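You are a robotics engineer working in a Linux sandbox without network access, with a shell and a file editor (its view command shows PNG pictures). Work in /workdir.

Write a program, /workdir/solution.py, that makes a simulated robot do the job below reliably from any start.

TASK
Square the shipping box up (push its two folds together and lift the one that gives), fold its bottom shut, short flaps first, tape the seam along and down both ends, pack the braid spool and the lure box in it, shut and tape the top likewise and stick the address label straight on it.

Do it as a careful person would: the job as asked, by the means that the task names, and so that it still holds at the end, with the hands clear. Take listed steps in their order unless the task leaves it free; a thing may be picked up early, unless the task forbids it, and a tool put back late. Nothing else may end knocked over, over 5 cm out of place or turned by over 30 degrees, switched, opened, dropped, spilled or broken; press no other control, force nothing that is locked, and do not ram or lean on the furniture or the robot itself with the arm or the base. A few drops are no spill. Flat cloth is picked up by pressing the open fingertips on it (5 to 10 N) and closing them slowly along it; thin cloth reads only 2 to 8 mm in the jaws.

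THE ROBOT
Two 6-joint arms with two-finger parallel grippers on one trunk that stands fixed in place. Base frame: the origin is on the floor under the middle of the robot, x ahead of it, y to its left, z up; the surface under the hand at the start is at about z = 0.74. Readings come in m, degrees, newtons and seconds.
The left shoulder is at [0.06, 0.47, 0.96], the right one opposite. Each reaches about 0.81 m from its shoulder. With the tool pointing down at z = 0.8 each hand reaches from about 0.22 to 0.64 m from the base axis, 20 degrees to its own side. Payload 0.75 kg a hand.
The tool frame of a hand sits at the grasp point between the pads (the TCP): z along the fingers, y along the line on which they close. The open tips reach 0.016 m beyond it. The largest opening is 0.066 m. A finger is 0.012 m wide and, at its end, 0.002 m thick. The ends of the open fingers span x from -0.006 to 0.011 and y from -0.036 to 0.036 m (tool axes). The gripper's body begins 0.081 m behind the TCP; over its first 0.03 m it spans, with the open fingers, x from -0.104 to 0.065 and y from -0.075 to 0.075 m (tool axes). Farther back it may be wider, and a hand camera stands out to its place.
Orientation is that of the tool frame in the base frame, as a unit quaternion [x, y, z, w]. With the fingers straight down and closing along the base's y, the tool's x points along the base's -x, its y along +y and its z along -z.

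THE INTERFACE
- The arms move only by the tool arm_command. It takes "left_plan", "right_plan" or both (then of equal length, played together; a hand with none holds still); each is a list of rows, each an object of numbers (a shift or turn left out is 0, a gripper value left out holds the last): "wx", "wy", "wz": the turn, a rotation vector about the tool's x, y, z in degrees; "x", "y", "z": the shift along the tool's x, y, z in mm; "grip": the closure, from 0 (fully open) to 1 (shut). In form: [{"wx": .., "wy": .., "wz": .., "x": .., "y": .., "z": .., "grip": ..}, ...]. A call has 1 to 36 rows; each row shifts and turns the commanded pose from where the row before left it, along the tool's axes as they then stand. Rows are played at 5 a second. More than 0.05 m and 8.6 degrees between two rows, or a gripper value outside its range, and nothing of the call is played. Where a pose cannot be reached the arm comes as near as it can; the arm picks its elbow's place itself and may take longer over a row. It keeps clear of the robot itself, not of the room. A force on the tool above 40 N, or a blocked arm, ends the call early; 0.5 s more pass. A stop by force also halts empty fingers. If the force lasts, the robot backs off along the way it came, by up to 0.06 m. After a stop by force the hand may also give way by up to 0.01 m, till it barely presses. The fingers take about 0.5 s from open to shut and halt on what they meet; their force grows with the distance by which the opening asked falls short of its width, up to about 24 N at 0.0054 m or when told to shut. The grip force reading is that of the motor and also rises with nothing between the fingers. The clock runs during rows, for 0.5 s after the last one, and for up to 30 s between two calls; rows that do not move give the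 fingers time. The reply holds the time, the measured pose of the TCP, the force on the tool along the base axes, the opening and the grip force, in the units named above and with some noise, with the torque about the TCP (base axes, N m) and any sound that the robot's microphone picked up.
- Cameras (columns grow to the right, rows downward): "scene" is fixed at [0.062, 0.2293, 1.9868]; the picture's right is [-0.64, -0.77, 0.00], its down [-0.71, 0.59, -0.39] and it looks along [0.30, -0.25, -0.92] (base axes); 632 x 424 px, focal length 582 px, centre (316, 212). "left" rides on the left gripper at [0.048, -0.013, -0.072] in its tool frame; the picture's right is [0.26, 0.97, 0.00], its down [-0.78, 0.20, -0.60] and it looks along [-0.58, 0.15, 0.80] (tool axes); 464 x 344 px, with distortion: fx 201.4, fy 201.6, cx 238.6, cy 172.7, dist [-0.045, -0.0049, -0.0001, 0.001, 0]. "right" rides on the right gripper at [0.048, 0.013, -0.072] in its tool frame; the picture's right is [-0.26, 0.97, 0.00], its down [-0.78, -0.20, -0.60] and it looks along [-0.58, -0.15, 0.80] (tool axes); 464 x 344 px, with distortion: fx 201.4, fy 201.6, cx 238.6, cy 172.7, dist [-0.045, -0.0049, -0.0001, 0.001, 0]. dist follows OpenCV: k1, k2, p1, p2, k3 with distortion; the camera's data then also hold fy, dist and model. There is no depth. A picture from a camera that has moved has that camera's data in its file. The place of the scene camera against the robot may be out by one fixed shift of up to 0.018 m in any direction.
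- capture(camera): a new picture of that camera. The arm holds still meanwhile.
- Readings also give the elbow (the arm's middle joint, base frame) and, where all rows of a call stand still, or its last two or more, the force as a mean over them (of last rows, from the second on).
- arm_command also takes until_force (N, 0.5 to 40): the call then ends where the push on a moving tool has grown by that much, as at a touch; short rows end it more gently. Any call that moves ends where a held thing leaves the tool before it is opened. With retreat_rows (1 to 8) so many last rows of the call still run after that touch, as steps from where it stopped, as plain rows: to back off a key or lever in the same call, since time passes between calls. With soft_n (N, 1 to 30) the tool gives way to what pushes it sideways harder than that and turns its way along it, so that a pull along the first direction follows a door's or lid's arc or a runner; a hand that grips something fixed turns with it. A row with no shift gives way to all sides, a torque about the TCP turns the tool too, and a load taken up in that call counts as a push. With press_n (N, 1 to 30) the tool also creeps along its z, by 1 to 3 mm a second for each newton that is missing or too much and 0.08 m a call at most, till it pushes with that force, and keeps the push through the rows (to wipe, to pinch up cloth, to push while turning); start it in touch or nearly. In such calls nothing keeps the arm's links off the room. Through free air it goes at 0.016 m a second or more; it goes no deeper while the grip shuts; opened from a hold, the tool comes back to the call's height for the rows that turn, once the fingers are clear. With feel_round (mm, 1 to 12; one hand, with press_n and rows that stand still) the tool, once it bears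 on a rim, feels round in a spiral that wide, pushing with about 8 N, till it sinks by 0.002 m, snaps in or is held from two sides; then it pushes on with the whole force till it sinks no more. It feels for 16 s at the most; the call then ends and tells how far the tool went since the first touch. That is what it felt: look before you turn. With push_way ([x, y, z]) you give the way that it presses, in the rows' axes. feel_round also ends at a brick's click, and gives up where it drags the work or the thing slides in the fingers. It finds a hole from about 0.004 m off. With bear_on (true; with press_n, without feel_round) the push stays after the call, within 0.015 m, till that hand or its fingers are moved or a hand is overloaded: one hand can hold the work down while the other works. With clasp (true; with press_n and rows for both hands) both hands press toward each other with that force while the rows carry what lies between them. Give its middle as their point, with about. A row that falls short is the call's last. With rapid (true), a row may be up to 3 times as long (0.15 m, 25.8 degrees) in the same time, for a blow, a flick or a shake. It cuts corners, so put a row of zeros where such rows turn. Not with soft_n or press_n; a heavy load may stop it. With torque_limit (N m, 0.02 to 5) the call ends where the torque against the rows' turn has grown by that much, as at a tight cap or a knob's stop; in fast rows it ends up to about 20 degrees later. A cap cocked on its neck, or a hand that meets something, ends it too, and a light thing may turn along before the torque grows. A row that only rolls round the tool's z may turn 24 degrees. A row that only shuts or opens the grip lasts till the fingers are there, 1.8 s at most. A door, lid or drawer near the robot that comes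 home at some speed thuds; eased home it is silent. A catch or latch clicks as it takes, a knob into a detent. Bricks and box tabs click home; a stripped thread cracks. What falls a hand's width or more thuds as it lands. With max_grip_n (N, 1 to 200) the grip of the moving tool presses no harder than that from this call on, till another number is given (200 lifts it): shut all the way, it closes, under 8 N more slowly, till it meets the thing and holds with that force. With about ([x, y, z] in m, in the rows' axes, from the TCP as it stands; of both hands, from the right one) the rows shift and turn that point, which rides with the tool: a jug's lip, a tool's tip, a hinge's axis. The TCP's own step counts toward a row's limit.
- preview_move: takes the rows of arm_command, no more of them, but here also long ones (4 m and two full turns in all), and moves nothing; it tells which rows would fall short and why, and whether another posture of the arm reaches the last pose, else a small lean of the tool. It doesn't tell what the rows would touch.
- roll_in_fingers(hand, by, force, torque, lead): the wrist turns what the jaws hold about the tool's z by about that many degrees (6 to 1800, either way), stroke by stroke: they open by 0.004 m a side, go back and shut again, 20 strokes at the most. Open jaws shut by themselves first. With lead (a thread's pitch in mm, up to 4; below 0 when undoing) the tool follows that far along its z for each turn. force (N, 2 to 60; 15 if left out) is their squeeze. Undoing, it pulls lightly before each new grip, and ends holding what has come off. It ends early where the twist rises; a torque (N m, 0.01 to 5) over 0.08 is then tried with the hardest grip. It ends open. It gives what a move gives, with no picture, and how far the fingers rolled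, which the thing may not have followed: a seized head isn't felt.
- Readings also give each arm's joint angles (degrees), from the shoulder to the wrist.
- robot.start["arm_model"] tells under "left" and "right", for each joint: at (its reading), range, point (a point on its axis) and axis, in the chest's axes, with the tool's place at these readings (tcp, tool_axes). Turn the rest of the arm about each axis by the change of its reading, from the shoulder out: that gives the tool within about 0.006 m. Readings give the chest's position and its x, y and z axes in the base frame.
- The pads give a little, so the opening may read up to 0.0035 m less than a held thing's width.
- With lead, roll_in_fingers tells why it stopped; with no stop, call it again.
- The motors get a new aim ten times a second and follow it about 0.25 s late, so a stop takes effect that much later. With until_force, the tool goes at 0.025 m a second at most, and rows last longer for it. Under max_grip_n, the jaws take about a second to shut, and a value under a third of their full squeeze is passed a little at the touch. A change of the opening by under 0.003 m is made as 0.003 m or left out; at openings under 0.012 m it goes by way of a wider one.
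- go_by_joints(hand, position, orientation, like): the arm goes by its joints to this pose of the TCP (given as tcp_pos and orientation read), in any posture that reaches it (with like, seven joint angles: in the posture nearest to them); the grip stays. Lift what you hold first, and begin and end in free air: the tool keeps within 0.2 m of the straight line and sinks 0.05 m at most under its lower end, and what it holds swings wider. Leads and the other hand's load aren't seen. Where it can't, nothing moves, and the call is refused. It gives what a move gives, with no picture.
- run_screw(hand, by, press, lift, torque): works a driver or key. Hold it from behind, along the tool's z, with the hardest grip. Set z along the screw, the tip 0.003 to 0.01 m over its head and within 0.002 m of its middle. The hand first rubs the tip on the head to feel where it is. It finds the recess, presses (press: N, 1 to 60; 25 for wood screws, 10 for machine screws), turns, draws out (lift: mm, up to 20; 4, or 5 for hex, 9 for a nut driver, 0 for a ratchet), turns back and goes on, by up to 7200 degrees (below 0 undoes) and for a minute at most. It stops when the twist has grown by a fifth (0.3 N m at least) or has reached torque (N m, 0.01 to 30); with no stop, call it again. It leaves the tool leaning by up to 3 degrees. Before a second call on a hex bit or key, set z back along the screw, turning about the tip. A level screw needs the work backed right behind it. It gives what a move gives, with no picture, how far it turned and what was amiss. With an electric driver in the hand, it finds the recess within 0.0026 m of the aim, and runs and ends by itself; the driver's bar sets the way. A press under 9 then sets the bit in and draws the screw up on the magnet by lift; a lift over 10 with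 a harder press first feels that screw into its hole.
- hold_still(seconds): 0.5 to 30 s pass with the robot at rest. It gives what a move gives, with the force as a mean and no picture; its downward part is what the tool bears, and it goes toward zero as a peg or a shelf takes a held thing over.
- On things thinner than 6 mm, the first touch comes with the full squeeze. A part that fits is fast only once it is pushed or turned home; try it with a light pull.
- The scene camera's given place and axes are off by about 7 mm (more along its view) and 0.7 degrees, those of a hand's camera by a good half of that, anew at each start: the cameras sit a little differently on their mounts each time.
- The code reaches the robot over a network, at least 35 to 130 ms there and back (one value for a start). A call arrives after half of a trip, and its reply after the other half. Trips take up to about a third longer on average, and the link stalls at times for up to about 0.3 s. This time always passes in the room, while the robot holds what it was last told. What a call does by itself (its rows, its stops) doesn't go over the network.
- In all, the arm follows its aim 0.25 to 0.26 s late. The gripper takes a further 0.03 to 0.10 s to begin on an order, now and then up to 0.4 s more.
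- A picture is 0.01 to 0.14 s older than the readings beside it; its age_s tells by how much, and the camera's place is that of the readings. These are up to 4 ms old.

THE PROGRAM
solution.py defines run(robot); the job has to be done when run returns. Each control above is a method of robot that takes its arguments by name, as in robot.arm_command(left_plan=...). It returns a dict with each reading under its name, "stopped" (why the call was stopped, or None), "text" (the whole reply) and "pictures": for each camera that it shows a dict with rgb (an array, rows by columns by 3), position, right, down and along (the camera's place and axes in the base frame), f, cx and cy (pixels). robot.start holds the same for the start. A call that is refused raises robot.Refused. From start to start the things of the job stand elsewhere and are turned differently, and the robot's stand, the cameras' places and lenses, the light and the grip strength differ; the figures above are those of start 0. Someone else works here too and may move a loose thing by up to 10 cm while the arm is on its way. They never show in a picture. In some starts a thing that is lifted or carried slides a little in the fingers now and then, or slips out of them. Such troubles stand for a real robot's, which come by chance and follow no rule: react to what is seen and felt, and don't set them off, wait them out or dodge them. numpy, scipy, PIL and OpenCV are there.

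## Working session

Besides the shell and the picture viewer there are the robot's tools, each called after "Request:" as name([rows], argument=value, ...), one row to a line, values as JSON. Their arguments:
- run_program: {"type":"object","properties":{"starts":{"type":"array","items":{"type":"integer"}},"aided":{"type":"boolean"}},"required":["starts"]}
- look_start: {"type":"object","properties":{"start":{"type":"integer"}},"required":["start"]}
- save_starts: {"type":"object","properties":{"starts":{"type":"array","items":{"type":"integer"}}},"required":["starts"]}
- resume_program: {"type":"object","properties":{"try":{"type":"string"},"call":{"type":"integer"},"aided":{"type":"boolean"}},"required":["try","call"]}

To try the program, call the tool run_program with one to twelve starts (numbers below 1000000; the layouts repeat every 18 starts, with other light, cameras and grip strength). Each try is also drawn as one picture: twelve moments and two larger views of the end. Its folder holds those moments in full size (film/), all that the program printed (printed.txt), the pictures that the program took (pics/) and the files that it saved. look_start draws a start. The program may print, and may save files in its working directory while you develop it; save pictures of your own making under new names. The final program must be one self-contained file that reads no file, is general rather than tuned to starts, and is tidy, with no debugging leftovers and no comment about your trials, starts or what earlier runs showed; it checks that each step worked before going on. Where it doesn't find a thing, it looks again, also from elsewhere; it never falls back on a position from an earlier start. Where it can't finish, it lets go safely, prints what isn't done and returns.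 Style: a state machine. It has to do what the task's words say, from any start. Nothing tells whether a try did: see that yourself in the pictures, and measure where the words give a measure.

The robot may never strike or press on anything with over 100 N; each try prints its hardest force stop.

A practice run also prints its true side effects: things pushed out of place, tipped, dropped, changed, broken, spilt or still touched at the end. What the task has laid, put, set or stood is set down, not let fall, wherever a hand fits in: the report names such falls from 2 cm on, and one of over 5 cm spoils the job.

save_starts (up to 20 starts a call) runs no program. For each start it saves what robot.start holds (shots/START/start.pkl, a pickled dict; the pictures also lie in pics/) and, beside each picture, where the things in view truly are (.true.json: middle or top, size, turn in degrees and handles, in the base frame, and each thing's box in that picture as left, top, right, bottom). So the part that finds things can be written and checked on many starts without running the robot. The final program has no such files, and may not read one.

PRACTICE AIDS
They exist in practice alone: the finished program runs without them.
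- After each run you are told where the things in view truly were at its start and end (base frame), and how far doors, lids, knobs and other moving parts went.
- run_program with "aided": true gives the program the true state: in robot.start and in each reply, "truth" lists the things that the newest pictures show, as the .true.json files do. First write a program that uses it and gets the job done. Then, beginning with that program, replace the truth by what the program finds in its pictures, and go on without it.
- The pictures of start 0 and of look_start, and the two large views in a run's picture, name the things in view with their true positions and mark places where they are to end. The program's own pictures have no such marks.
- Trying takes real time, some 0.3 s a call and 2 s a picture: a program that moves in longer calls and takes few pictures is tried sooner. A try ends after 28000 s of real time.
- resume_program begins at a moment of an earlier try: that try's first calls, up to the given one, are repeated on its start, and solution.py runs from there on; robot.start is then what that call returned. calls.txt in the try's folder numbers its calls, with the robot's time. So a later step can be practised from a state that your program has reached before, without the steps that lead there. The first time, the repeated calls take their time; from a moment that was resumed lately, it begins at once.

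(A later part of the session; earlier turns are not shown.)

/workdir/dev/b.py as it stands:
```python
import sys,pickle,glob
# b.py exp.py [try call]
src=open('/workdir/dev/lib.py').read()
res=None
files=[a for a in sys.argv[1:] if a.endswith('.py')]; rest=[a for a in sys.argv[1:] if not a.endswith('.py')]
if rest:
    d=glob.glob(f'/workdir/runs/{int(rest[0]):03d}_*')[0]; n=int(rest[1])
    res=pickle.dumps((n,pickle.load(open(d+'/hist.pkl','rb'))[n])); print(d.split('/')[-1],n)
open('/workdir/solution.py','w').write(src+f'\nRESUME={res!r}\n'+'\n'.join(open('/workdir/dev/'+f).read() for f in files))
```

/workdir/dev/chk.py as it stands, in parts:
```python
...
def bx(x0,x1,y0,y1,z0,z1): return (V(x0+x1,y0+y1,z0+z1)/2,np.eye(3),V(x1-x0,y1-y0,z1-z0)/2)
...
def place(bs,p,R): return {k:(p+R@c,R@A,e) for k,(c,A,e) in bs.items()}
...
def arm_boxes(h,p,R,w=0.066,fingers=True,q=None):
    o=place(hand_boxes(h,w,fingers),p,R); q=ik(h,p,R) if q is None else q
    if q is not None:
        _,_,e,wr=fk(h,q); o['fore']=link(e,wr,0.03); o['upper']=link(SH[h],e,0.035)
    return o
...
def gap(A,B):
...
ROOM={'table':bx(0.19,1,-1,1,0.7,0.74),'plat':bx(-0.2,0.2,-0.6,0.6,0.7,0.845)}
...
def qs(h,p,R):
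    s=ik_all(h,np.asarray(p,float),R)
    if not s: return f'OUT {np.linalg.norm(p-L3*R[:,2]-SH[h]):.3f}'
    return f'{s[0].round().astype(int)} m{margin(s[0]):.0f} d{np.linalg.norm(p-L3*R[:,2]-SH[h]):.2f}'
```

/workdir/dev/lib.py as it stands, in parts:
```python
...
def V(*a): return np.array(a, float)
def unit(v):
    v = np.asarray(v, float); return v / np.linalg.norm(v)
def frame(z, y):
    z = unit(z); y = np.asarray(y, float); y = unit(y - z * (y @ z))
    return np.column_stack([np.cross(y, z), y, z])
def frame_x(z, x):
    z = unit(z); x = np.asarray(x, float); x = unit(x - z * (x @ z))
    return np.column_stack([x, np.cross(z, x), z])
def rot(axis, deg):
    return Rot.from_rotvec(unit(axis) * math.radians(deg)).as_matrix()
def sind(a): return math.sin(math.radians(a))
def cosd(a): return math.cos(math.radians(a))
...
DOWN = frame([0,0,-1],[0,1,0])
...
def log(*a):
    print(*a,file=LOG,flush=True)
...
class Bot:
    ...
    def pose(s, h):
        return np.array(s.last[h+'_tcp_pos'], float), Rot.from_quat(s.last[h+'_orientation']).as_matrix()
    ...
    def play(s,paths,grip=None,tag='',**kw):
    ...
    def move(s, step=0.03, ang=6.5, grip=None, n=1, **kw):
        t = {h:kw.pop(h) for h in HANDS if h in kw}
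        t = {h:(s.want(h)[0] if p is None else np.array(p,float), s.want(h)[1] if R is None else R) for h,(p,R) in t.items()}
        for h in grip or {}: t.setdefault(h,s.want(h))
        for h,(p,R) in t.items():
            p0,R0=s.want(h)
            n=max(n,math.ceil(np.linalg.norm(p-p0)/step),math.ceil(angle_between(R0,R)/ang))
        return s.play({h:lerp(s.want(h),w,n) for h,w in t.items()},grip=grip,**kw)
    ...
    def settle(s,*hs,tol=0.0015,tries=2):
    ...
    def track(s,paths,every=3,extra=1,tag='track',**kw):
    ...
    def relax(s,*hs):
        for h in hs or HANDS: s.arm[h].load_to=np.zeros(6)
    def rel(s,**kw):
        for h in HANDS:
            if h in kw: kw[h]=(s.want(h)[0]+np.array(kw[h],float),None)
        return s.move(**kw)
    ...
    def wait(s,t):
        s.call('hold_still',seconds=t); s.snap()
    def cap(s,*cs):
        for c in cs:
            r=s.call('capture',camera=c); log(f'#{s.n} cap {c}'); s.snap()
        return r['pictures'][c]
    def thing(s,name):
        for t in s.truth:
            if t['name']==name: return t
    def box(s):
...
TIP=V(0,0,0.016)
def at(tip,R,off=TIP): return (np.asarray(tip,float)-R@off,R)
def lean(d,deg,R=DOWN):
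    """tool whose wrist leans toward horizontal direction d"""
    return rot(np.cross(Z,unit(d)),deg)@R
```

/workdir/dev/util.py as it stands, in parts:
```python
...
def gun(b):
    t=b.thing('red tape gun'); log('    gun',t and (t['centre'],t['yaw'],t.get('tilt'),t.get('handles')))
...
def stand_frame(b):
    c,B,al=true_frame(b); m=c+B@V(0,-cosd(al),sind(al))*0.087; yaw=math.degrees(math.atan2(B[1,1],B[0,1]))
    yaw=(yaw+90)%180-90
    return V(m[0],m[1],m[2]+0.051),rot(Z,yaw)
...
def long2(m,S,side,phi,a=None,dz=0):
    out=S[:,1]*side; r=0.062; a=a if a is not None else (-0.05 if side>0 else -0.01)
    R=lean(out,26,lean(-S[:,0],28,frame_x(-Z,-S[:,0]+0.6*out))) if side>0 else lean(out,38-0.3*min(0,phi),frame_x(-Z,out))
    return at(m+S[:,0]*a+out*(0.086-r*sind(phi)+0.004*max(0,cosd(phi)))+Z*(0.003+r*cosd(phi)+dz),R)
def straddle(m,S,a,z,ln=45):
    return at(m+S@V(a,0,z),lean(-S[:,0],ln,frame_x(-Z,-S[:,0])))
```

View /tmp/a.png

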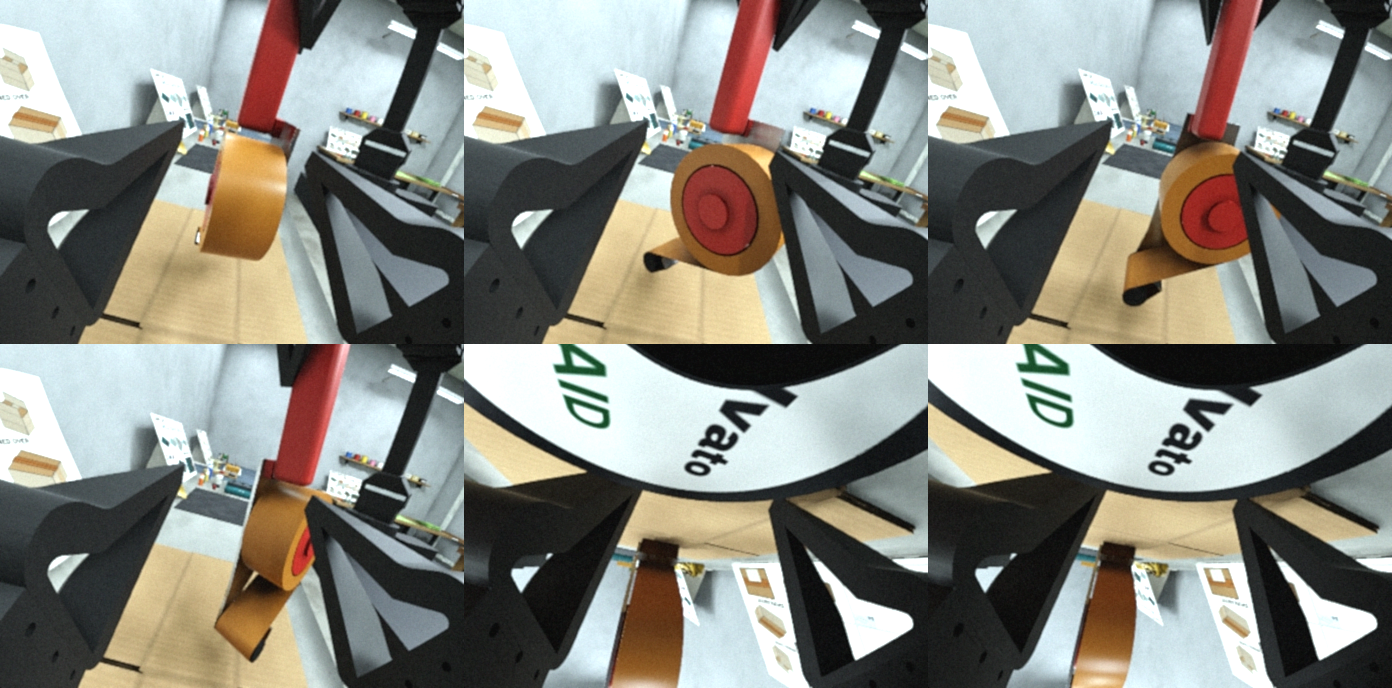

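```bash
cd /workdir/dev && python3 - <<'E'
s=open('util.py').read()
a=s.index('def straddle')
s=s[:a]+'''def straddle(m,S,a,z,off=28,ln=45):
    d=rot(Z,-off)@-S[:,0]
    return at(m+S@V(a,0,z),lean(d,ln,frame_x(-Z,d)))
GRIP=V(-0.245,0.033,0)
def gun_frame(S,lam): return rot(S[:,1],lam)@np.column_stack([-Z,-S[:,0],S[:,1]])
def gun_pose(m,S,a,z,lam,psi=65,l=0,grip=None):
    G=gun_frame(S,lam); R=frame(G@V(cosd(psi),0,sind(psi)),G[:,1])
    return m+S@V(a,l,z)+G@(GRIP if grip is None else grip)+R@V(0,0,0.007),R
def gun_boxes(m,S,a,z,lam):
    G=gun_frame(S,lam); o={'handle':bx(-.153,-.033,-.029,-.005,-.016,.016),'roll':bx(-.005,.085,-.04,.05,-.03,.03),'roll2':bx(-.017,.097,-.02,.03,-.03,.03),'roll3':bx(.015,.065,-.052,.062,-.03,.03),'nose':bx(.09,.148,-.058,-.03,-.03,.03)}
    return place(o,m+S@V(a,0,z)-G@V(.14,-.05,0),G)
def gun_true(b,m=None,S=None):
    t=b.thing('red tape gun')
    if not t: log('    no gun'); return
    c=V(*t['centre']); h=V(*t['handles'][0]); p,R=b.pose('right'); gy=R[:,1]; d=c-h; gx=unit(d-gy*(d@gy)); G=np.column_stack([gx,gy,np.cross(gx,gy)])
    Q=c+G@V(.14,-.05,0); o=f'    gun: grip {(G.T@(p-R@V(0,0,.007)-Q)*1000).round()} psi {math.degrees(math.atan2(gx@R[:,0],gx@R[:,2])):.0f} dy {d@gy*1000:.0f}'
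    if m is not None: o+=f' roller {(S.T@(Q-m)*1000).round()} gx {(S.T@gx).round(2)}'
    log(o,[(x['name'],x.get('centre'),x.get('size')) for x in b.truth if 'tape' in x['name'] and x is not t])
    return Q,G
'''
open('util.py','w').write(s)
E
cat > t.py <<'E'
from chk import *
exec(open('util.py').read())
for z0 in (0.927,0.845):
  m=V(0.385,-0.115,z0); S=rot(Z,-35); print(z0)
  l=straddle(m,S,0.05,0); L=arm_boxes('left',*l); print(qs('left',*l),qs('left',*straddle(m,S,0.05,0.06)))
  for a,z,lam in((-0.15,-0.05,-25),(-0.132,0,-10),(-0.09,0.014,10),(0,0.014,30),(0.12,0.014,45),(0.132,-0.055,55),(0.132,-0.055,42)):
    r=gun_pose(m,S,a,z,lam); R=arm_boxes('right',*r,0.023); Gn=gun_boxes(m,S,a,z,lam)
    print(a,lam,r[0].round(3),qs('right',*r),gap(L,R),gap(L,Gn),gap(R,ROOM),gap(R,{k:v for k,v in Gn.items() if k!='handle'}),gap({k:v for k,v in R.items() if k[0]!='f'},{'h':Gn['handle']}))
E
python3 t.py
```

```text
0.927
[-58  48  48  -5  39   8] m22 d0.57 [-58  48  37  -4  50   6] m22 d0.59
-0.15 -25 [0.157 0.052 1.082] [ 95  10  97 -75  48  66] m60 d0.44 86:fore/f0- 84:fore/roll 102:upper/plat 69:f0+/roll2 39:rail/h
-0.132 -10 [0.219 0.009 1.16 ] [ 83  -3  97 -53  37  50] m73 d0.44 67:fore/f0- 30:wrist/roll3 110:upper/plat 69:f0+/roll2 39:rail/h
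-0.09 10 [ 0.323 -0.064  1.185] [ 56 -11 100   9  25   2] m78 d0.43 45:wrist/f0+ -12:wrist/roll3 115:upper/plat 69:f0+/roll2 39:rail/h
0 30 [ 0.464 -0.163  1.167] [ 22   0  93  64  48 -43] m70 d0.46 63:hous/f0+ -29:hous/roll 106:upper/plat 69:f0+/roll2 39:rail/h
0.12 45 [ 0.608 -0.263  1.135] [  3  28  62  72  71 -36] m42 d0.55 194:hous/f0+ 31:f0+/nose 91:upper/plat 69:f0+/roll2 39:rail/h
0.132 55 [ 0.644 -0.288  1.038] [ -1  41  60  78  74 -41] m29 d0.55 236:hous/f1+ 56:f1+/roll2 87:upper/plat 69:f0+/roll2 39:rail/h
0.132 42 [ 0.609 -0.264  1.074] [  3  29  72  75  67 -50] m41 d0.52 189:hous/f1+ 36:f1+/roll2 91:upper/plat 69:f0+/roll2 39:rail/h
0.845
[-58  54  54  -7  27  10] m16 d0.56 [-58  49  51  -6  35   8] m21 d0.57
-0.15 -25 [0.157 0.052 1.   ] [ 95  16 105 -88  46  85] m54 d0.41 90:fore/f0- 88:cam/nose 98:upper/plat 69:f0+/roll2 39:rail/h
-0.132 -10 [0.219 0.009 1.078] [ 83   0 110 -74  30  76] m68 d0.40 58:fore/f0- 30:wrist/roll3 108:upper/plat 69:f0+/roll2 39:rail/h
-0.09 10 [ 0.323 -0.064  1.103] [ 56  -9 114  22  10 -12] m64 d0.38 45:wrist/f0+ -12:wrist/roll3 113:upper/plat 69:f0+/roll2 39:rail/h
0 30 [ 0.464 -0.163  1.085] [ 22   3 106  79  43 -63] m67 d0.41 63:hous/f0+ -29:hous/roll 103:upper/plat 69:f0+/roll2 39:rail/h
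0.12 45 [ 0.608 -0.263  1.053] [  3  30  74  77  67 -51] m40 d0.52 194:hous/f0+ 31:f0+/nose 90:upper/plat 69:f0+/roll2 39:rail/h
0.132 55 [ 0.644 -0.288  0.956] [ -1  47  66  82  72 -52] m23 d0.54 236:hous/f1+ 56:f1+/roll2 85:upper/plat 69:f0+/roll2 39:rail/h
0.132 42 [ 0.609 -0.264  0.992] [  3  34  80  80  64 -63] m36 d0.50 189:hous/f1+ 36:f1+/roll2 88:upper/plat 69:f0+/roll2 39:rail/h
```

```bash
cd /workdir/dev && cat > f4.py <<'E'
def exp(b):
    m,S=stand_frame(b); log(m,S[:,0]); b.mem.update(m=m,S=S)
    t=b.thing('red tape gun'); G=rot(Z,t['yaw']); hp=V(*t['handles'][0])
    g=hp+G@V(-0.004,0,0); g[2]=0.762; R=G@DOWN
    b.move(left=straddle(m,S,0.05,0.075),right=(V(0.33,-0.33,1.03),DOWN),grip={'left':0,'right':0})
    b.move(right=(g+V(0,0,0.09),R)); b.settle('right','left')
    b.move(right=(g,R),step=0.015); b.settle('right'); b.cap('right')
    b.move(grip={'right':1},n=3); gun(b)
    r=0.24
    b.play({'right':[(g+G@V(r*(1-cosd(a))*0.6,0,r*sind(a)),R) for a in range(5,91,5)]}); gun_true(b)
    b.move(right=(V(0.40,-0.44,1.12),DOWN)); b.cap('scene'); gun_true(b)
    b.play({'left':[straddle(m,S,0.05,0.05-k*0.005)+(min(0.3,max(0,k-2)*0.04),) for k in range(0,14)]}); b.box()
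    b.move(right=gun_pose(m,S,0.1,0.0,0,l=-0.24,psi=55)); gun_true(b,m,S)
    b.move(right=gun_pose(m,S,-0.19,0.03,0,l=-0.12,psi=60)); b.move(right=gun_pose(m,S,-0.19,0.0,0,psi=60)); gun_true(b,m,S)
    b.move(right=gun_pose(m,S,-0.16,-0.045,-20,psi=60)); b.settle('right'); b.cap('scene','right','left'); gun_true(b,m,S); b.box()
E
python3 b.py util.py f4.py 42 117
```

```text
042_start4 117
```

Request:
resume_program(try="042_start4", call=117, aided=true)

```text
start 4: the program crashed; ended at 213 s after 0 calls; force stops 0; side effects: none; picture: runs/043_start4/film.png
truly, at the start (base frame, m): shipping box middle [0.45, -0.09, 0.742], turned -90.0 degrees; braid spool middle [0.41, 0.085, 0.76], turned -173.0 degrees; shipping box inside top [0.405, -0.09, 0.828], turned -90.0 degrees; lure box middle [0.389, 0.234, 0.757], turned -20.0 degrees; address label middle [0.57, 0.14, 0.815], turned -90.0 degrees; shipping box front bottom flap middle [0.356, -0.09, 0.742], turned to 0.0 degrees (shut 90.0, open 0.0); shipping box left bottom flap middle [0.36, -0.055, 0.749], turned to 0.0 degrees (shut 90.0, open 0.0); shipping box back bottom flap middle [0.356, -0.26, 0.752], turned to 0.0 degrees (shut 90.0, open 0.0); shipping box left wall middle [0.45, -0.055, 0.749], turned to 2.0 degrees (shut 90.0, open 0.0); shipping box back wall middle [0.45, -0.26, 0.752], turned to 178.0 degrees (shut 90.0, open 0.0); label feeder middle [0.596, 0.14, 0.777], turned -90.0 degrees; shipping box left top flap middle [0.54, -0.055, 0.749], turned to 0.0 degrees (shut 90.0, open 0.0); shipping box front top flap middle [0.544, -0.09, 0.742], turned to 0.0 degrees (shut 90.0, open 0.0); shipping box back top flap middle [0.544, -0.26, 0.752], turned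 to 0.0 degrees (shut 90.0, open 0.0); black crank grip middle [0.48, 0.485, 0.766], turned -90.0 degrees; gold cap nut middle [0.55, 0.5, 0.757], turned -90.0 degrees
truly, at the end (base frame, m): shipping box middle [0.433, -0.045, 0.876], turned 144.0 degrees; shipping box inside top [0.383, -0.116, 0.921], turned 144.0 degrees; lure box middle [0.389, 0.234, 0.757], turned -20.0 degrees; address label middle [0.57, 0.14, 0.815], turned -90.0 degrees; shipping box back bottom flap middle [0.351, -0.157, 0.953], turned to 52.9 degrees (shut 90.0, open 0.0); shipping box front bottom flap middle [0.413, -0.073, 0.953], turned to 53.4 degrees (shut 90.0, open 0.0); shipping box right bottom flap middle [0.318, -0.07, 0.925], turned to 88.0 degrees (shut 90.0, open 0.0); shipping box back wall middle [0.33, -0.185, 0.876], turned to 90.7 degrees (shut 90.0, open 0.0); shipping box left bottom flap middle [0.446, -0.161, 0.924], turned to 88.6 degrees (shut 90.0, open 0.0); shipping box right wall middle [0.283, -0.044, 0.876], turned to 89.3 degrees (shut 90.0, open 0.0); shipping box back top flap middle [0.331, -0.185, 0.783], turned to 0.4 degrees (shut 90.0, open 0.0); shipping box right top flap middle [0.283, -0.044, 0.787], turned to 0.2 degrees (shut 90.0, open 0.0); shipping box front top flap middle [0.433, -0.045, 0.783], turned to 0.6 degrees (shut 90.0, open 0.0); shipping box left top flap middle [0.481, -0.186, 0.787], turned to -0.3 degrees (shut 90.0, open 0.0); label feeder middle [0.596, 0.14, 0.777], turned -90.0 degrees; red tape gun middle [0.464, -0.491, 0.769], turned 10.0 degrees
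truly, parts that move: shipping box front bottom flap turns from 90 (shut) to 0 (open) degrees: 0 at the start, -0.4 to 90.3 on the way, 53.4 at the end; shipping box left bottom flap turns from 90 (shut) to 0 (open) degrees: 0 at the start, 0 to 94.5 on the way, 88.6 at the end; shipping box back bottom flap turns from 90 (shut) to 0 (open) degrees: 0 at the start, -35.5 to 90.3 on the way, 52.9 at the end; shipping box left wall turns from 90 (shut) to 0 (open) degrees: 2 at the start, 2 to 90.3 on the way, 89.3 at the end; shipping box back wall turns from 90 (shut) to 0 (open) degrees: 178 at the start, 89.7 to 178 on the way, 90.7 at the end; shipping box left top flap turns from 90 (shut) to 0 (open) degrees: 0 at the start, -0.3 to 0 on the way, -0.3 at the end; shipping box front top flap turns from 90 (shut) to 0 (open) degrees: 0 at the start, 0 to 8.1 on the way, 0.6 at the end; shipping box back top flap turns from 90 (shut) to 0 (open) degrees: 0 at the start, -7.8 to 1.2 on the way, 0.4 at the end
Traceback (most recent call last):
  File "solution.py", line 218, in run
    try: exp(b)
         ~~~^^^
  File "solution.py", line 330, in exp
    t=b.thing('red tape gun'); G=rot(Z,t['yaw']); hp=V(*t['handles'][0])
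                                       ~^^^^^^^
TypeError: 'NoneType' object is not subscriptable
```

```bash
cd /workdir/dev && ./L | cut -c1-170; ./P 3 1
```

```text
/workdir/runs/043_start4
[ 0.38147114 -0.11485962  0.927     ] [ 0.81305469 -0.58218731  0.        ]
         ~~~^^^
  File "solution.py", line 330, in exp
    t=b.thing('red tape gun'); G=rot(Z,t['yaw']); hp=V(*t['handles'][0])
                                       ~^^^^^^^
TypeError: 'NoneType' object is not subscriptable
```

View /tmp/a.png

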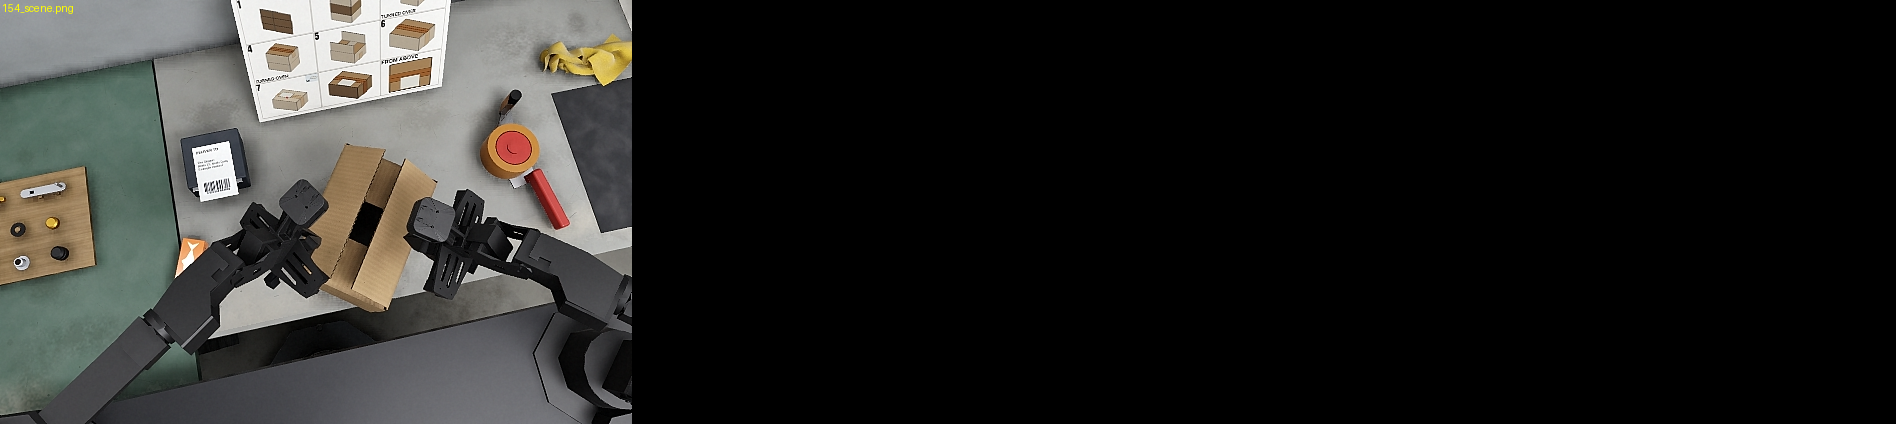

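```bash
cd /workdir/dev && python3 - <<'E'
s=open('f4.py').read()
l1="    t=b.thing('red tape gun'); G=rot(Z,t['yaw']); hp=V(*t['handles'][0])\n    g=hp+G@V(-0.004,0,0); g[2]=0.762; R=G@DOWN\n"
l2="    b.move(left=straddle(m,S,0.05,0.075),right=(V(0.33,-0.33,1.03),DOWN),grip={'left':0,'right':0})\n"
s=s.replace(l1+l2,l2+"    b.move(right=(V(0.40,-0.47,0.95),DOWN)); b.cap('scene','right')\n"+l1)
open('f4.py','w').write(s)
E
python3 b.py util.py f4.py 42 117
```

```text
042_start4 117
```

Request:
resume_program(try="042_start4", call=117, aided=true)

```text
start 4: the program ran to its end; ended at 247 s after 24 calls; force stops 0; side effects: order carton front bottom is still touched; order gun is still touched; picture: runs/044_start4/film.png
truly, at the start (base frame, m): shipping box middle [0.45, -0.09, 0.742], turned -90.0 degrees; braid spool middle [0.41, 0.085, 0.76], turned -173.0 degrees; shipping box inside top [0.405, -0.09, 0.828], turned -90.0 degrees; lure box middle [0.389, 0.234, 0.757], turned -20.0 degrees; address label middle [0.57, 0.14, 0.815], turned -90.0 degrees; shipping box front bottom flap middle [0.356, -0.09, 0.742], turned to 0.0 degrees (shut 90.0, open 0.0); shipping box left bottom flap middle [0.36, -0.055, 0.749], turned to 0.0 degrees (shut 90.0, open 0.0); shipping box back bottom flap middle [0.356, -0.26, 0.752], turned to 0.0 degrees (shut 90.0, open 0.0); shipping box left wall middle [0.45, -0.055, 0.749], turned to 2.0 degrees (shut 90.0, open 0.0); shipping box back wall middle [0.45, -0.26, 0.752], turned to 178.0 degrees (shut 90.0, open 0.0); label feeder middle [0.596, 0.14, 0.777], turned -90.0 degrees; shipping box left top flap middle [0.54, -0.055, 0.749], turned to 0.0 degrees (shut 90.0, open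 0.0); shipping box front top flap middle [0.544, -0.09, 0.742], turned to 0.0 degrees (shut 90.0, open 0.0); shipping box back top flap middle [0.544, -0.26, 0.752], turned to 0.0 degrees (shut 90.0, open 0.0); black crank grip middle [0.48, 0.485, 0.766], turned -90.0 degrees; gold cap nut middle [0.55, 0.5, 0.757], turned -90.0 degrees
truly, at the end (base frame, m): shipping box middle [0.432, -0.056, 0.876], turned 140.0 degrees; braid spool middle [0.41, 0.085, 0.76], turned -173.0 degrees; shipping box inside top [0.376, -0.122, 0.921], turned 140.0 degrees; lure box middle [0.389, 0.234, 0.757], turned -20.0 degrees; address label middle [0.57, 0.14, 0.815], turned -90.0 degrees; shipping box left bottom flap middle [0.437, -0.174, 0.923], turned to 90.0 degrees (shut 90.0, open 0.0); shipping box front bottom flap middle [0.404, -0.089, 0.927], turned to 90.3 degrees (shut 90.0, open 0.0); shipping box back bottom flap middle [0.344, -0.164, 0.953], turned to 52.7 degrees (shut 90.0, open 0.0); shipping box left wall middle [0.47, -0.202, 0.876], turned to 90.6 degrees (shut 90.0, open 0.0); shipping box right bottom flap middle [0.317, -0.072, 0.923], turned to 90.0 degrees (shut 90.0, open 0.0); red tape gun middle [0.204, 0.061, 0.997], turned -29.0 degrees; shipping box back wall middle [0.322, -0.19, 0.876], turned to 89.4 degrees (shut 90.0, open 0.0); shipping box right wall middle [0.284, -0.044, 0.876], turned to 90.6 degrees (shut 90.0, open 0.0); shipping box right top flap middle [0.284, -0.044, 0.787], turned to 0.2 degrees (shut 90.0, open 0.0); label feeder middle [0.596, 0.14, 0.777], turned -90.0 degrees; leaflet middle [0.784, -0.175, 0.873], turned -90.0 degrees
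truly, parts that move: shipping box front bottom flap turns from 90 (shut) to 0 (open) degrees: 0 at the start, 0 to 90.3 on the way, 90.3 at the end; shipping box left bottom flap turns from 90 (shut) to 0 (open) degrees: 0 at the start, 0 to 90 on the way, 90 at the end; shipping box back bottom flap turns from 90 (shut) to 0 (open) degrees: 0 at the start, 0 to 52.9 on the way, 52.7 at the end; shipping box left wall turns from 90 (shut) to 0 (open) degrees: 2 at the start, 2 to 90.6 on the way, 90.6 at the end; shipping box back wall turns from 90 (shut) to 0 (open) degrees: 178 at the start, 89.4 to 178 on the way, 89.4 at the end; shipping box left top flap turns from 90 (shut) to 0 (open) degrees: 0 at the start, -0.3 to 0 on the way, -0.3 at the end; shipping box front top flap turns from 90 (shut) to 0 (open) degrees: 0 at the start, 0 to 1.8 on the way, 1.8 at the end; shipping box back top flap turns from 90 (shut) to 0 (open) degrees: 0 at the start, 0 to 0.4 on the way, 0.4 at the end
```

```bash
cd /workdir/dev && ./L | cut -c1-170; cat mont.py; ls $(ls -d ../runs/* | tail -1)/pics/*.png | tail -9
```

```text
/workdir/runs/044_start4
[ 0.38147114 -0.11485962  0.927     ] [ 0.81305469 -0.58218731  0.        ]
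#118  l 418 -133 1018 e 1 1 5 F -7 12 -2 w66
#118  r 332 -330 1027 e 2 0 -3 F -5 -2 -4 w66
#119  r 400 -471 948 e 0 -1 -2 F -6 0 -1 w66
#122  r 372 -525 850 e 1 0 -2 F 1 0 2 w66
#123 settle r 369 -523 850 e -2 2 -2 F 3 0 -3 w66
#123 settle l 415 -135 1014 e -2 -1 0 F -8 12 -3 w66
#124 settle r 373 -526 854 e 2 -1 2 F -1 1 -4 w66
#124 settle l 418 -132 1011 e 1 1 -3 F -1 4 0 w66
#125  r 374 -526 764 e 3 -2 2 F 2 0 2 w66
#126 settle r 372 -525 761 e 1 0 -1 F 1 -1 2 w66
#128  r 371 -524 762 e 0 0 0 F 3 -1 3 w22
    gun ([0.464, -0.49, 0.769], 9.0, 0, [[0.374, -0.521, 0.769]])
#129  r 509 -498 998 e -3 1 -4 F -10 -1 -7 w22
    gun: grip [-256.   39.   -8.] psi -19 dy 13 []
#130  r 400 -440 1114 e 0 1 -6 F 2 0 -6 w22
    gun: grip [-257.   41.   -9.] psi -20 dy 11 []
#132  l 419 -139 949 e 2 -5 25 F 2 -3 12 w46
    BOX[0.431, -0.058, 0.876] y140 t90 babof=53 fbof=90 lbof=90 rbof=90 rw=91
#133  r 298 -347 1162 e -1 -2 -6 F 4 0 0 w22
    gun: grip [-264.   33.  -23.] psi 35 dy 17 roller [ 102. -137.   -3.] gx [ 0.01  0.32 -0.95] []
#134  r 134 -79 1188 e 0 -1 -10 F 2 -6 -8 w22
#135  r 204 16 1159 e 0 -3 -9 F -1 -7 -8 w22
    gun: grip [-252.   41.  -34.] psi 59 dy 15 roller [-180.   30.  -16.] gx [ 0.   -0.01 -1.  ] []
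#136  r 160 48 1091 e -2 -1 -7 F 0 0 0 w22
#137 settle r 162 48 1093 e 0 -1 -5 F 0 -6 -6 w22
#138 settle r 163 50 1097 e 0 1 -1 F -1 1 -6 w22
    gun: grip [-248.   41.  -34.] psi 58 dy 14 roller [-151.   46.  -44.] gx [ 0.35  0.04 -0.94] []
    BOX[0.432, -0.056, 0.876] y140 t90 babof=53 fbof=90 lbof=90 lw=91 rbof=90 rw=91
import sys
from PIL import Image, ImageDraw
# usage: mont.py out cols scale files...   (file may end in @rot180 or @l,t,r,b)
out,cols,sc=sys.argv[1],int(sys.argv[2]),float(sys.argv[3])
ims=[]
for f in sys.argv[4:]:
    p=f.split('@'); im=Image.open(p[0]).convert('RGB')
    for o in p[1:]:
        im=im.rotate(180) if o=='r' else im.crop(tuple(map(int,o.split(','))))
    im=im.resize((int(im.width*sc),int(im.height*sc)),Image.LANCZOS)
    ImageDraw.Draw(im).text((2,2),p[0].split('/')[-1],fill=(255,255,0))
    ims.append(im)
w=max(i.width for i in ims);h=max(i.height for i in ims)
W=Image.new('RGB',(w*cols,h*((len(ims)+cols-1)//cols)))
for k,i in enumerate(ims): W.paste(i,((k%cols)*w,(k//cols)*h))
W.save(out)
../runs/044_start4/pics/155_scene.png
../runs/044_start4/pics/158_scene.png
../runs/044_start4/pics/159_right.png
../runs/044_start4/pics/165_right.png
../runs/044_start4/pics/170_scene.png
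../runs/044_start4/pics/179_scene.png
../runs/044_start4/pics/180_right.png
../runs/044_start4/pics/181_left.png
```

```bash
cd /workdir/runs/044_start4/pics && python3 /workdir/dev/mont.py /tmp/a.png 3 1 159_right.png 165_right.png 170_scene.png 179_scene.png 180_right.png 181_left.png
```

```text
(no output)
```

View /tmp/a.png

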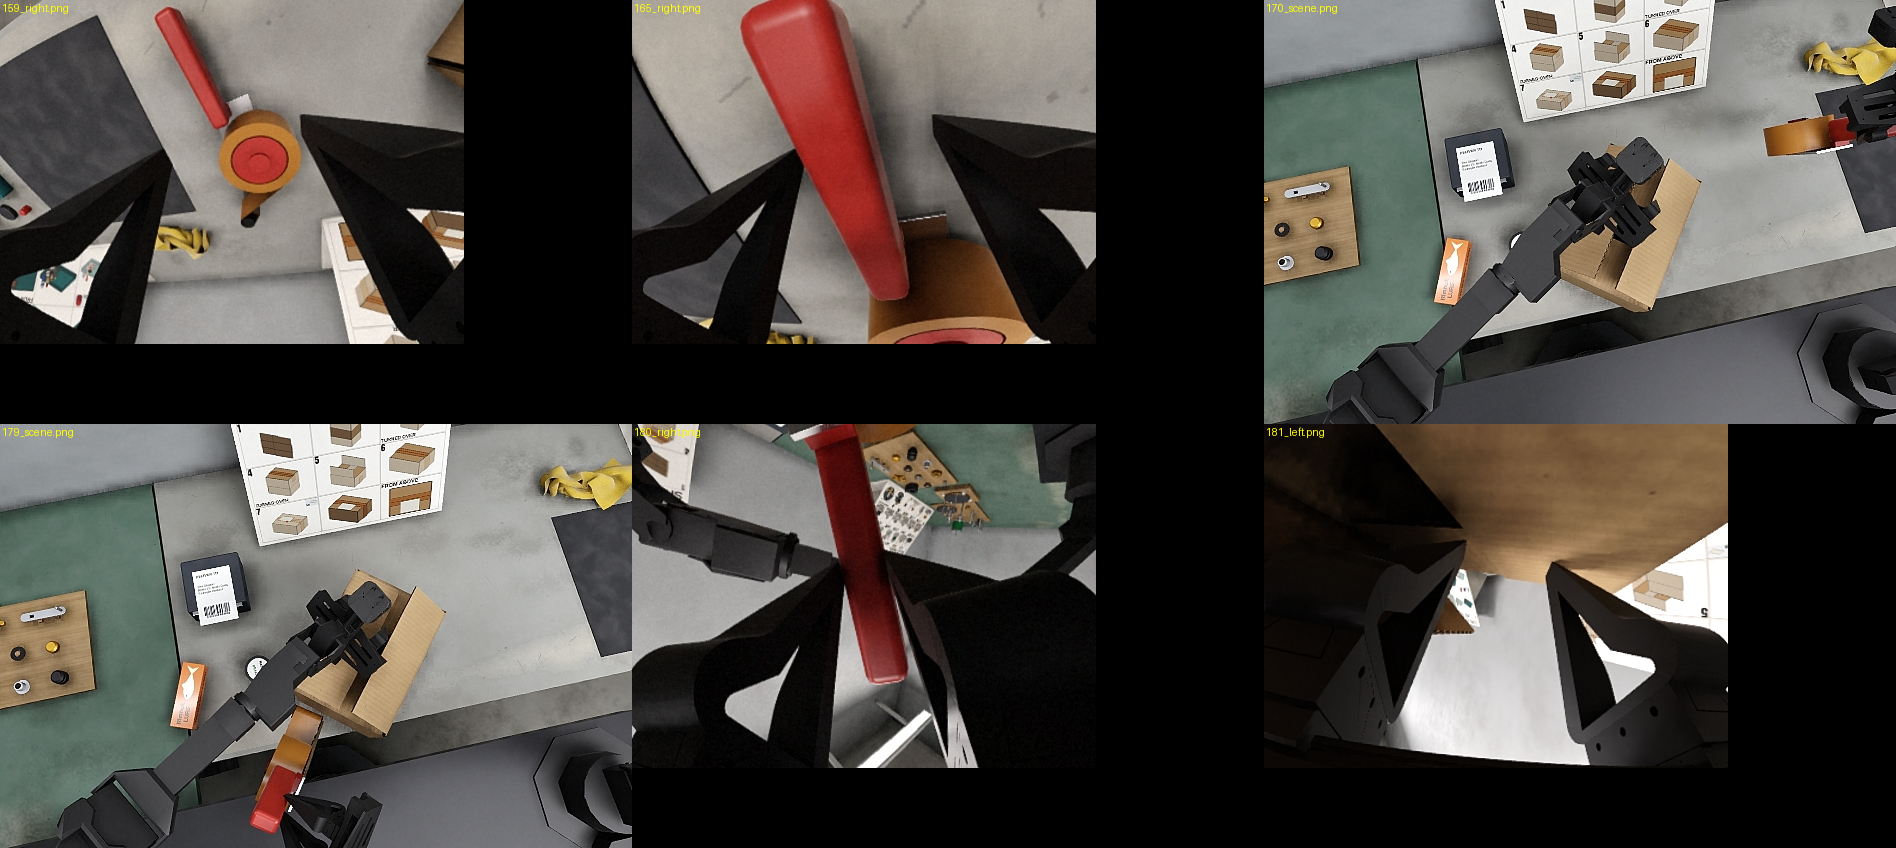

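```bash
cd /workdir/dev && python3 - <<'E'
s=open('util.py').read()
s=s.replace("(-0.05 if side>0 else -0.01)","(-0.05 if side>0 else -0.055)").replace("lean(out,38-0.3*min(0,phi),frame_x(-Z,out))","lean(out,38-0.3*min(0,phi)+0.1*max(phi,0),frame_x(-Z,out))")
s=s.replace("def straddle(m,S,a,z,off=28,ln=45):","def straddle(m,S,a,z,l=0,off=28,ln=45):").replace("return at(m+S@V(a,0,z),lean(d,ln","return at(m+S@V(a,l,z),lean(d,ln")
s=s.replace("+R@V(0,0,0.007),R","-R@TIP,R").replace("p-R@V(0,0,.007)-Q","p+R@TIP-Q").replace("GRIP=V(-0.245,0.033,0)","GRIP=V(-0.236,0.033,0.003)")
open('util.py','w').write(s)
E
cat > t.py <<'E'
from chk import *
exec(open('util.py').read())
m=V(0.39,-0.115,0.927); S=rot(Z,-35)
for a,c in((-15,90),(0,90),(45,90),(92,90)):
    l,r=long2(m,S,1,c),long2(m,S,-1,a); L=arm_boxes('left',*l,0); R=arm_boxes('right',*r,0)
    print(a,qs('left',*l),qs('right',*r),gap(L,R))
for z,l in((0.06,0.02),(0.04,0.01),(0,0)):
    print(z,gap(arm_boxes('left',*straddle(m,S,0.05,z,l)),R))
E
python3 t.py
cat > f4.py <<'E'
def exp(b):
    m,S=b.mem['m'],b.mem['S']; m,S=stand_frame(b); b.mem.update(m=m,S=S)
    up=lambda w,z,o=0:(w[0]+Z*z+S[:,1]*o,w[1]); R=lambda a,dz=0:long2(m,S,-1,a,dz=dz)
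    b.move(right=up(R(-10),0.07,-0.02),grip={'right':1}); b.move(right=up(R(-10),0.0,-0.02)); b.box()
    b.track({'right':[R(-10+k*5.7) for k in range(1,19)]},every=3,extra=0); b.relax(); b.move(right=R(90,-0.004),n=5); b.box()
    b.rel(left=S@V(0,0.025,0.07),step=0.012); b.move(left=straddle(m,S,0.05,0.07,0.02),grip={'left':0}); b.settle('left'); b.box()
    b.track({'left':[straddle(m,S,0.05,0.05-k*0.005,0.018-k*0.0018) for k in range(0,11)]},every=3,extra=0); b.box()
    b.move(left=straddle(m,S,0.05,-0.014),n=3); b.box()
    b.rel(right=S@V(0,-0.05,0.05)); b.move(right=(V(0.33,-0.33,1.03),DOWN),grip={'right':0}); b.box()
    b.move(right=(V(0.40,-0.47,0.95),DOWN)); b.cap('scene','right')
    t=b.thing('red tape gun'); G=rot(Z,t['yaw']); hp=V(*t['handles'][0])
    g=hp+G@V(-0.004,0,0); g[2]=0.785; R=G@DOWN
    b.move(right=(g+V(0,0,0.06),R)); b.settle('right')
    b.move(right=(g,R),step=0.015); b.settle('right')
    b.move(grip={'right':1},n=3); gun(b)
    r=0.24
    b.play({'right':[(g+G@V(r*(1-cosd(a))*0.6,0,r*sind(a)),R) for a in range(5,91,5)]}); gun_true(b)
    b.move(right=(V(0.40,-0.44,1.12),DOWN)); gun_true(b)
    b.move(right=gun_pose(m,S,0.1,0.0,0,l=-0.24,psi=55)); gun_true(b,m,S)
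    b.move(right=gun_pose(m,S,-0.19,0.03,0,l=-0.12,psi=55)); b.move(right=gun_pose(m,S,-0.19,0.0,0,psi=55)); gun_true(b,m,S)
    b.move(right=gun_pose(m,S,-0.16,-0.045,-20,psi=55)); b.settle('right'); b.cap('scene','right'); gun_true(b,m,S); b.box()
E
python3 b.py util.py f4.py 42 103
```

```text
-15 [-57  30  77 -17  38  13] m40 d0.51 [ 52 -21 133   5  25  -6] m45 d0.30 105:rail/f1+
0 [-57  30  77 -17  38  13] m40 d0.51 [ 52 -16 126   3  32  -5] m52 d0.33 89:rail/f1+
45 [-57  30  77 -17  38  13] m40 d0.51 [ 53  -8 124   4  21  -6] m54 d0.34 58:f2-/f0+
92 [-57  30  77 -17  38  13] m40 d0.51 [ 53   0 128  19   5 -21] m50 d0.32 36:f0-/f0-
0.06 19:rail/hous
0.04 19:rail/hous
0 12:f3-/f1-
042_start4 103
```

Request:
resume_program(try="042_start4", call=103, aided=true)

```text
start 4: the program ran to its end; ended at 247 s after 39 calls; force stops 0; side effects: order carton back bottom is still touched; order carton front bottom is still touched; order gun is still touched; picture: runs/045_start4/film.png
truly, at the start (base frame, m): shipping box middle [0.45, -0.09, 0.742], turned -90.0 degrees; braid spool middle [0.41, 0.085, 0.76], turned -173.0 degrees; shipping box inside top [0.405, -0.09, 0.828], turned -90.0 degrees; lure box middle [0.389, 0.234, 0.757], turned -20.0 degrees; address label middle [0.57, 0.14, 0.815], turned -90.0 degrees; shipping box front bottom flap middle [0.356, -0.09, 0.742], turned to 0.0 degrees (shut 90.0, open 0.0); shipping box left bottom flap middle [0.36, -0.055, 0.749], turned to 0.0 degrees (shut 90.0, open 0.0); shipping box back bottom flap middle [0.356, -0.26, 0.752], turned to 0.0 degrees (shut 90.0, open 0.0); shipping box left wall middle [0.45, -0.055, 0.749], turned to 2.0 degrees (shut 90.0, open 0.0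); shipping box back wall middle [0.45, -0.26, 0.752], turned to 178.0 degrees (shut 90.0, open 0.0); label feeder middle [0.596, 0.14, 0.777], turned -90.0 degrees; shipping box left top flap middle [0.54, -0.055, 0.749], turned to 0.0 degrees (shut 90.0, open 0.0); shipping box front top flap middle [0.544, -0.09, 0.742], turned to 0.0 degrees (shut 90.0, open 0.0); shipping box back top flap middle [0.544, -0.26, 0.752], turned to 0.0 degrees (shut 90.0, open 0.0); black crank grip middle [0.48, 0.485, 0.766], turned -90.0 degrees; gold cap nut middle [0.55, 0.5, 0.757], turned -90.0 degrees
truly, at the end (base frame, m): shipping box middle [0.435, -0.045, 0.876], turned 146.0 degrees; braid spool middle [0.41, 0.085, 0.76], turned -173.0 degrees; shipping box inside top [0.387, -0.117, 0.921], turned 146.0 degrees; lure box middle [0.389, 0.234, 0.757], turned -20.0 degrees; address label middle [0.57, 0.14, 0.815], turned -90.0 degrees; shipping box left bottom flap middle [0.45, -0.158, 0.923], turned to 90.0 degrees (shut 90.0, open 0.0); shipping box front bottom flap middle [0.411, -0.081, 0.927], turned to 90.3 degrees (shut 90.0, open 0.0); shipping box back bottom flap middle [0.358, -0.15, 0.927], turned to 89.8 degrees (shut 90.0, open 0.0); shipping box right bottom flap middle [0.318, -0.073, 0.923], turned to 90.0 degrees (shut 90.0, open 0.0); shipping box back wall middle [0.334, -0.186, 0.876], turned to 92.1 degrees (shut 90.0, open 0.0); red tape gun middle [0.209, 0.076, 1.01], turned 30.0 degrees; shipping box left top flap middle [0.486, -0.183, 0.787], turned to -0.3 degrees (shut 90.0, open 0.0); shipping box right wall middle [0.283, -0.048, 0.876], turned to 87.9 degrees (shut 90.0, open 0.0); shipping box front top flap middle [0.435, -0.044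, 0.783], turned to -1.2 degrees (shut 90.0, open 0.0); shipping box back top flap middle [0.334, -0.185, 0.783], turned to 1.8 degrees (shut 90.0, open 0.0); shipping box right top flap middle [0.283, -0.048, 0.787], turned to 0.2 degrees (shut 90.0, open 0.0)
truly, parts that move: shipping box front bottom flap turns from 90 (shut) to 0 (open) degrees: 0 at the start, -0.4 to 90.3 on the way, 90.3 at the end; shipping box left bottom flap turns from 90 (shut) to 0 (open) degrees: 0 at the start, 0 to 94.5 on the way, 90 at the end; shipping box back bottom flap turns from 90 (shut) to 0 (open) degrees: 0 at the start, -35.5 to 90.3 on the way, 89.8 at the end; shipping box left wall turns from 90 (shut) to 0 (open) degrees: 2 at the start, 2 to 90.3 on the way, 87.9 at the end; shipping box back wall turns from 90 (shut) to 0 (open) degrees: 178 at the start, 89.7 to 178 on the way, 92.1 at the end; shipping box left top flap turns from 90 (shut) to 0 (open) degrees: 0 at the start, -0.3 to 0 on the way, -0.3 at the end; shipping box front top flap turns from 90 (shut) to 0 (open) degrees: 0 at the start, -3 to 2.5 on the way, -1.2 at the end; shipping box back top flap turns from 90 (shut) to 0 (open) degrees: 0 at the start, -2 to 3.5 on the way, 1.8 at the end
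```

```bash
cd /workdir/dev && ./L | grep -v 'track\|settle' | cut -c1-170
```

```text
/workdir/runs/045_start4
#104  r 264 -191 1074 e 0 1 1 F 3 5 3 w0
#105  r 265 -190 1002 e 1 2 -1 F 0 1 3 w0
    BOX[0.436, -0.042, 0.876] y146 t90 babof=2 fbof=90 ftf=1 lbof=90 lw=88 rbof=90 rw=88
#112  r 321 -106 950 e 4 7 14 F 1 -2 12 w0
    BOX[0.437, -0.041, 0.876] y146 t90 babof=90 batf=-1 fbof=90 ftf=2 lbof=90 lw=88 rbof=90 rw=88
#113  l 369 -35 995 e 2 0 -2 F 0 0 -3 w0
#114  l 430 -113 1013 e 1 1 4 F -7 11 -3 w66
    BOX[0.437, -0.041, 0.876] y146 t90 babof=90 batf=-1 fbof=53 ftf=2 lbof=90 lw=88 rbof=90 rw=88
    BOX[0.433, -0.047, 0.876] y146 t90 babof=90 batf=4 fbof=90 ftf=-3 lbof=90 lw=88 rbof=90 rw=88
#121  l 420 -138 949 e 1 -6 24 F 3 -6 16 w66
    BOX[0.434, -0.045, 0.876] y146 t90 babof=90 batf=2 fbof=90 ftf=-2 lbof=90 lw=88 rbof=90 rw=88
#122  r 290 -152 986 e 1 2 -1 F 4 4 0 w0
#123  r 330 -328 1027 e 1 2 -3 F -5 -3 -4 w66
    BOX[0.435, -0.045, 0.876] y146 t90 babof=90 batf=2 fbof=90 ftf=-1 lbof=90 lw=88 rbof=90 rw=88
#124  r 400 -470 949 e 0 0 -1 F -6 1 -2 w66
#127  r 372 -524 844 e 1 1 0 F 2 1 1 w66
#130  r 373 -525 786 e 2 0 1 F 1 0 3 w66
#132  r 371 -526 784 e 0 -1 -1 F 4 -1 4 w22
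    gun ([0.464, -0.491, 0.769], 10.0, 0, [[0.375, -0.523, 0.769]])
#133  r 508 -503 1020 e -4 -3 -4 F -10 0 -7 w22
    gun: grip [-237.   38.    6.] psi -35 dy 13 []
#134  r 399 -442 1115 e -1 -2 -5 F 7 -1 0 w22
    gun: grip [-238.   41.    5.] psi -36 dy 13 []
#135  r 297 -361 1166 e -2 -3 -6 F 3 1 0 w22
    gun: grip [-247.   31.   17.] psi 11 dy 18 roller [ 99. -89.  34.] gx [ 0.    0.67 -0.74] []
#136  r 124 -98 1192 e -1 0 -10 F 2 -5 -9 w22
#137  r 192 1 1162 e 0 -1 -10 F -2 -7 -8 w22
    gun: grip [-243.   42.   10.] psi 18 dy 14 roller [-177.  134.   22.] gx [ 0.01  0.58 -0.82] []
#138  r 146 30 1094 e -2 -1 -7 F 1 -1 -1 w22
    gun: grip [-242.   42.    7.] psi 18 dy 14 roller [-164.  146.   -4.] gx [ 0.27  0.61 -0.74] []
    BOX[0.435, -0.045, 0.876] y146 t90 babof=90 batf=2 fbof=90 ftf=-1 lbof=90 rbof=90 rw=88
```

```bash
cd /workdir/dev && python3 - <<'E'
s=open('util.py').read()
s=s.replace("    return Q,G\n","    b.mem['grip']=G.T@(p+R@TIP-Q); b.mem['psi']=math.degrees(math.atan2(gx@R[:,0],gx@R[:,2]))\n    return Q,G\n")
s=s.replace("d=c-h; gx=unit(d-gy*(d@gy));","d=c-h; gx=unit(d-gy*(d@gy)); gx=unit(gx+0*gy);")
open('util.py','w').write(s)
E
cat > f4.py <<'E'
def exp(b):
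    m,S=stand_frame(b); b.mem.update(m=m,S=S)
    b.move(right=gun_pose(m,S,-0.21,0.03,0,psi=55))
    b.move(right=gun_pose(m,S,-0.21,0.03,0,psi=90),ang=3); b.wait(1); gun_true(b,m,S)
    g=b.mem['grip']; psi=b.mem['psi']; g[1]=0.033
    P=lambda a,z,lam:gun_pose(m,S,a,z,lam,psi=psi,grip=g)
    b.move(right=P(-0.16,-0.045,-20)); b.settle('right'); gun_true(b,m,S); b.cap('scene')
    for a in (-0.14,-0.13,-0.12,-0.11):
        b.move(right=P(a,-0.05,-20),step=0.004); gun_true(b,m,S)
    b.wait(1); b.cap('scene')
    for z in (-0.03,-0.01):
        b.move(right=P(-0.11,z,-20),step=0.004); gun_true(b,m,S)
    b.move(right=P(-0.11,0.008,-10),step=0.004); gun_true(b,m,S)
    b.move(right=P(-0.09,0.004,5),step=0.004); gun_true(b,m,S); b.cap('scene'); b.box()
    b.move(right=P(-0.12,0.04,0),step=0.004); gun_true(b,m,S); b.cap('scene'); b.box()
E
python3 b.py util.py f4.py 45 142 || ./L | tail -3; tail -3 ../runs/045_start4/calls.txt | cut -c1-100
```

```text
045_start4 142
140 246.5 s arm_command
141 246.6 s capture
142 246.6 s capture
```

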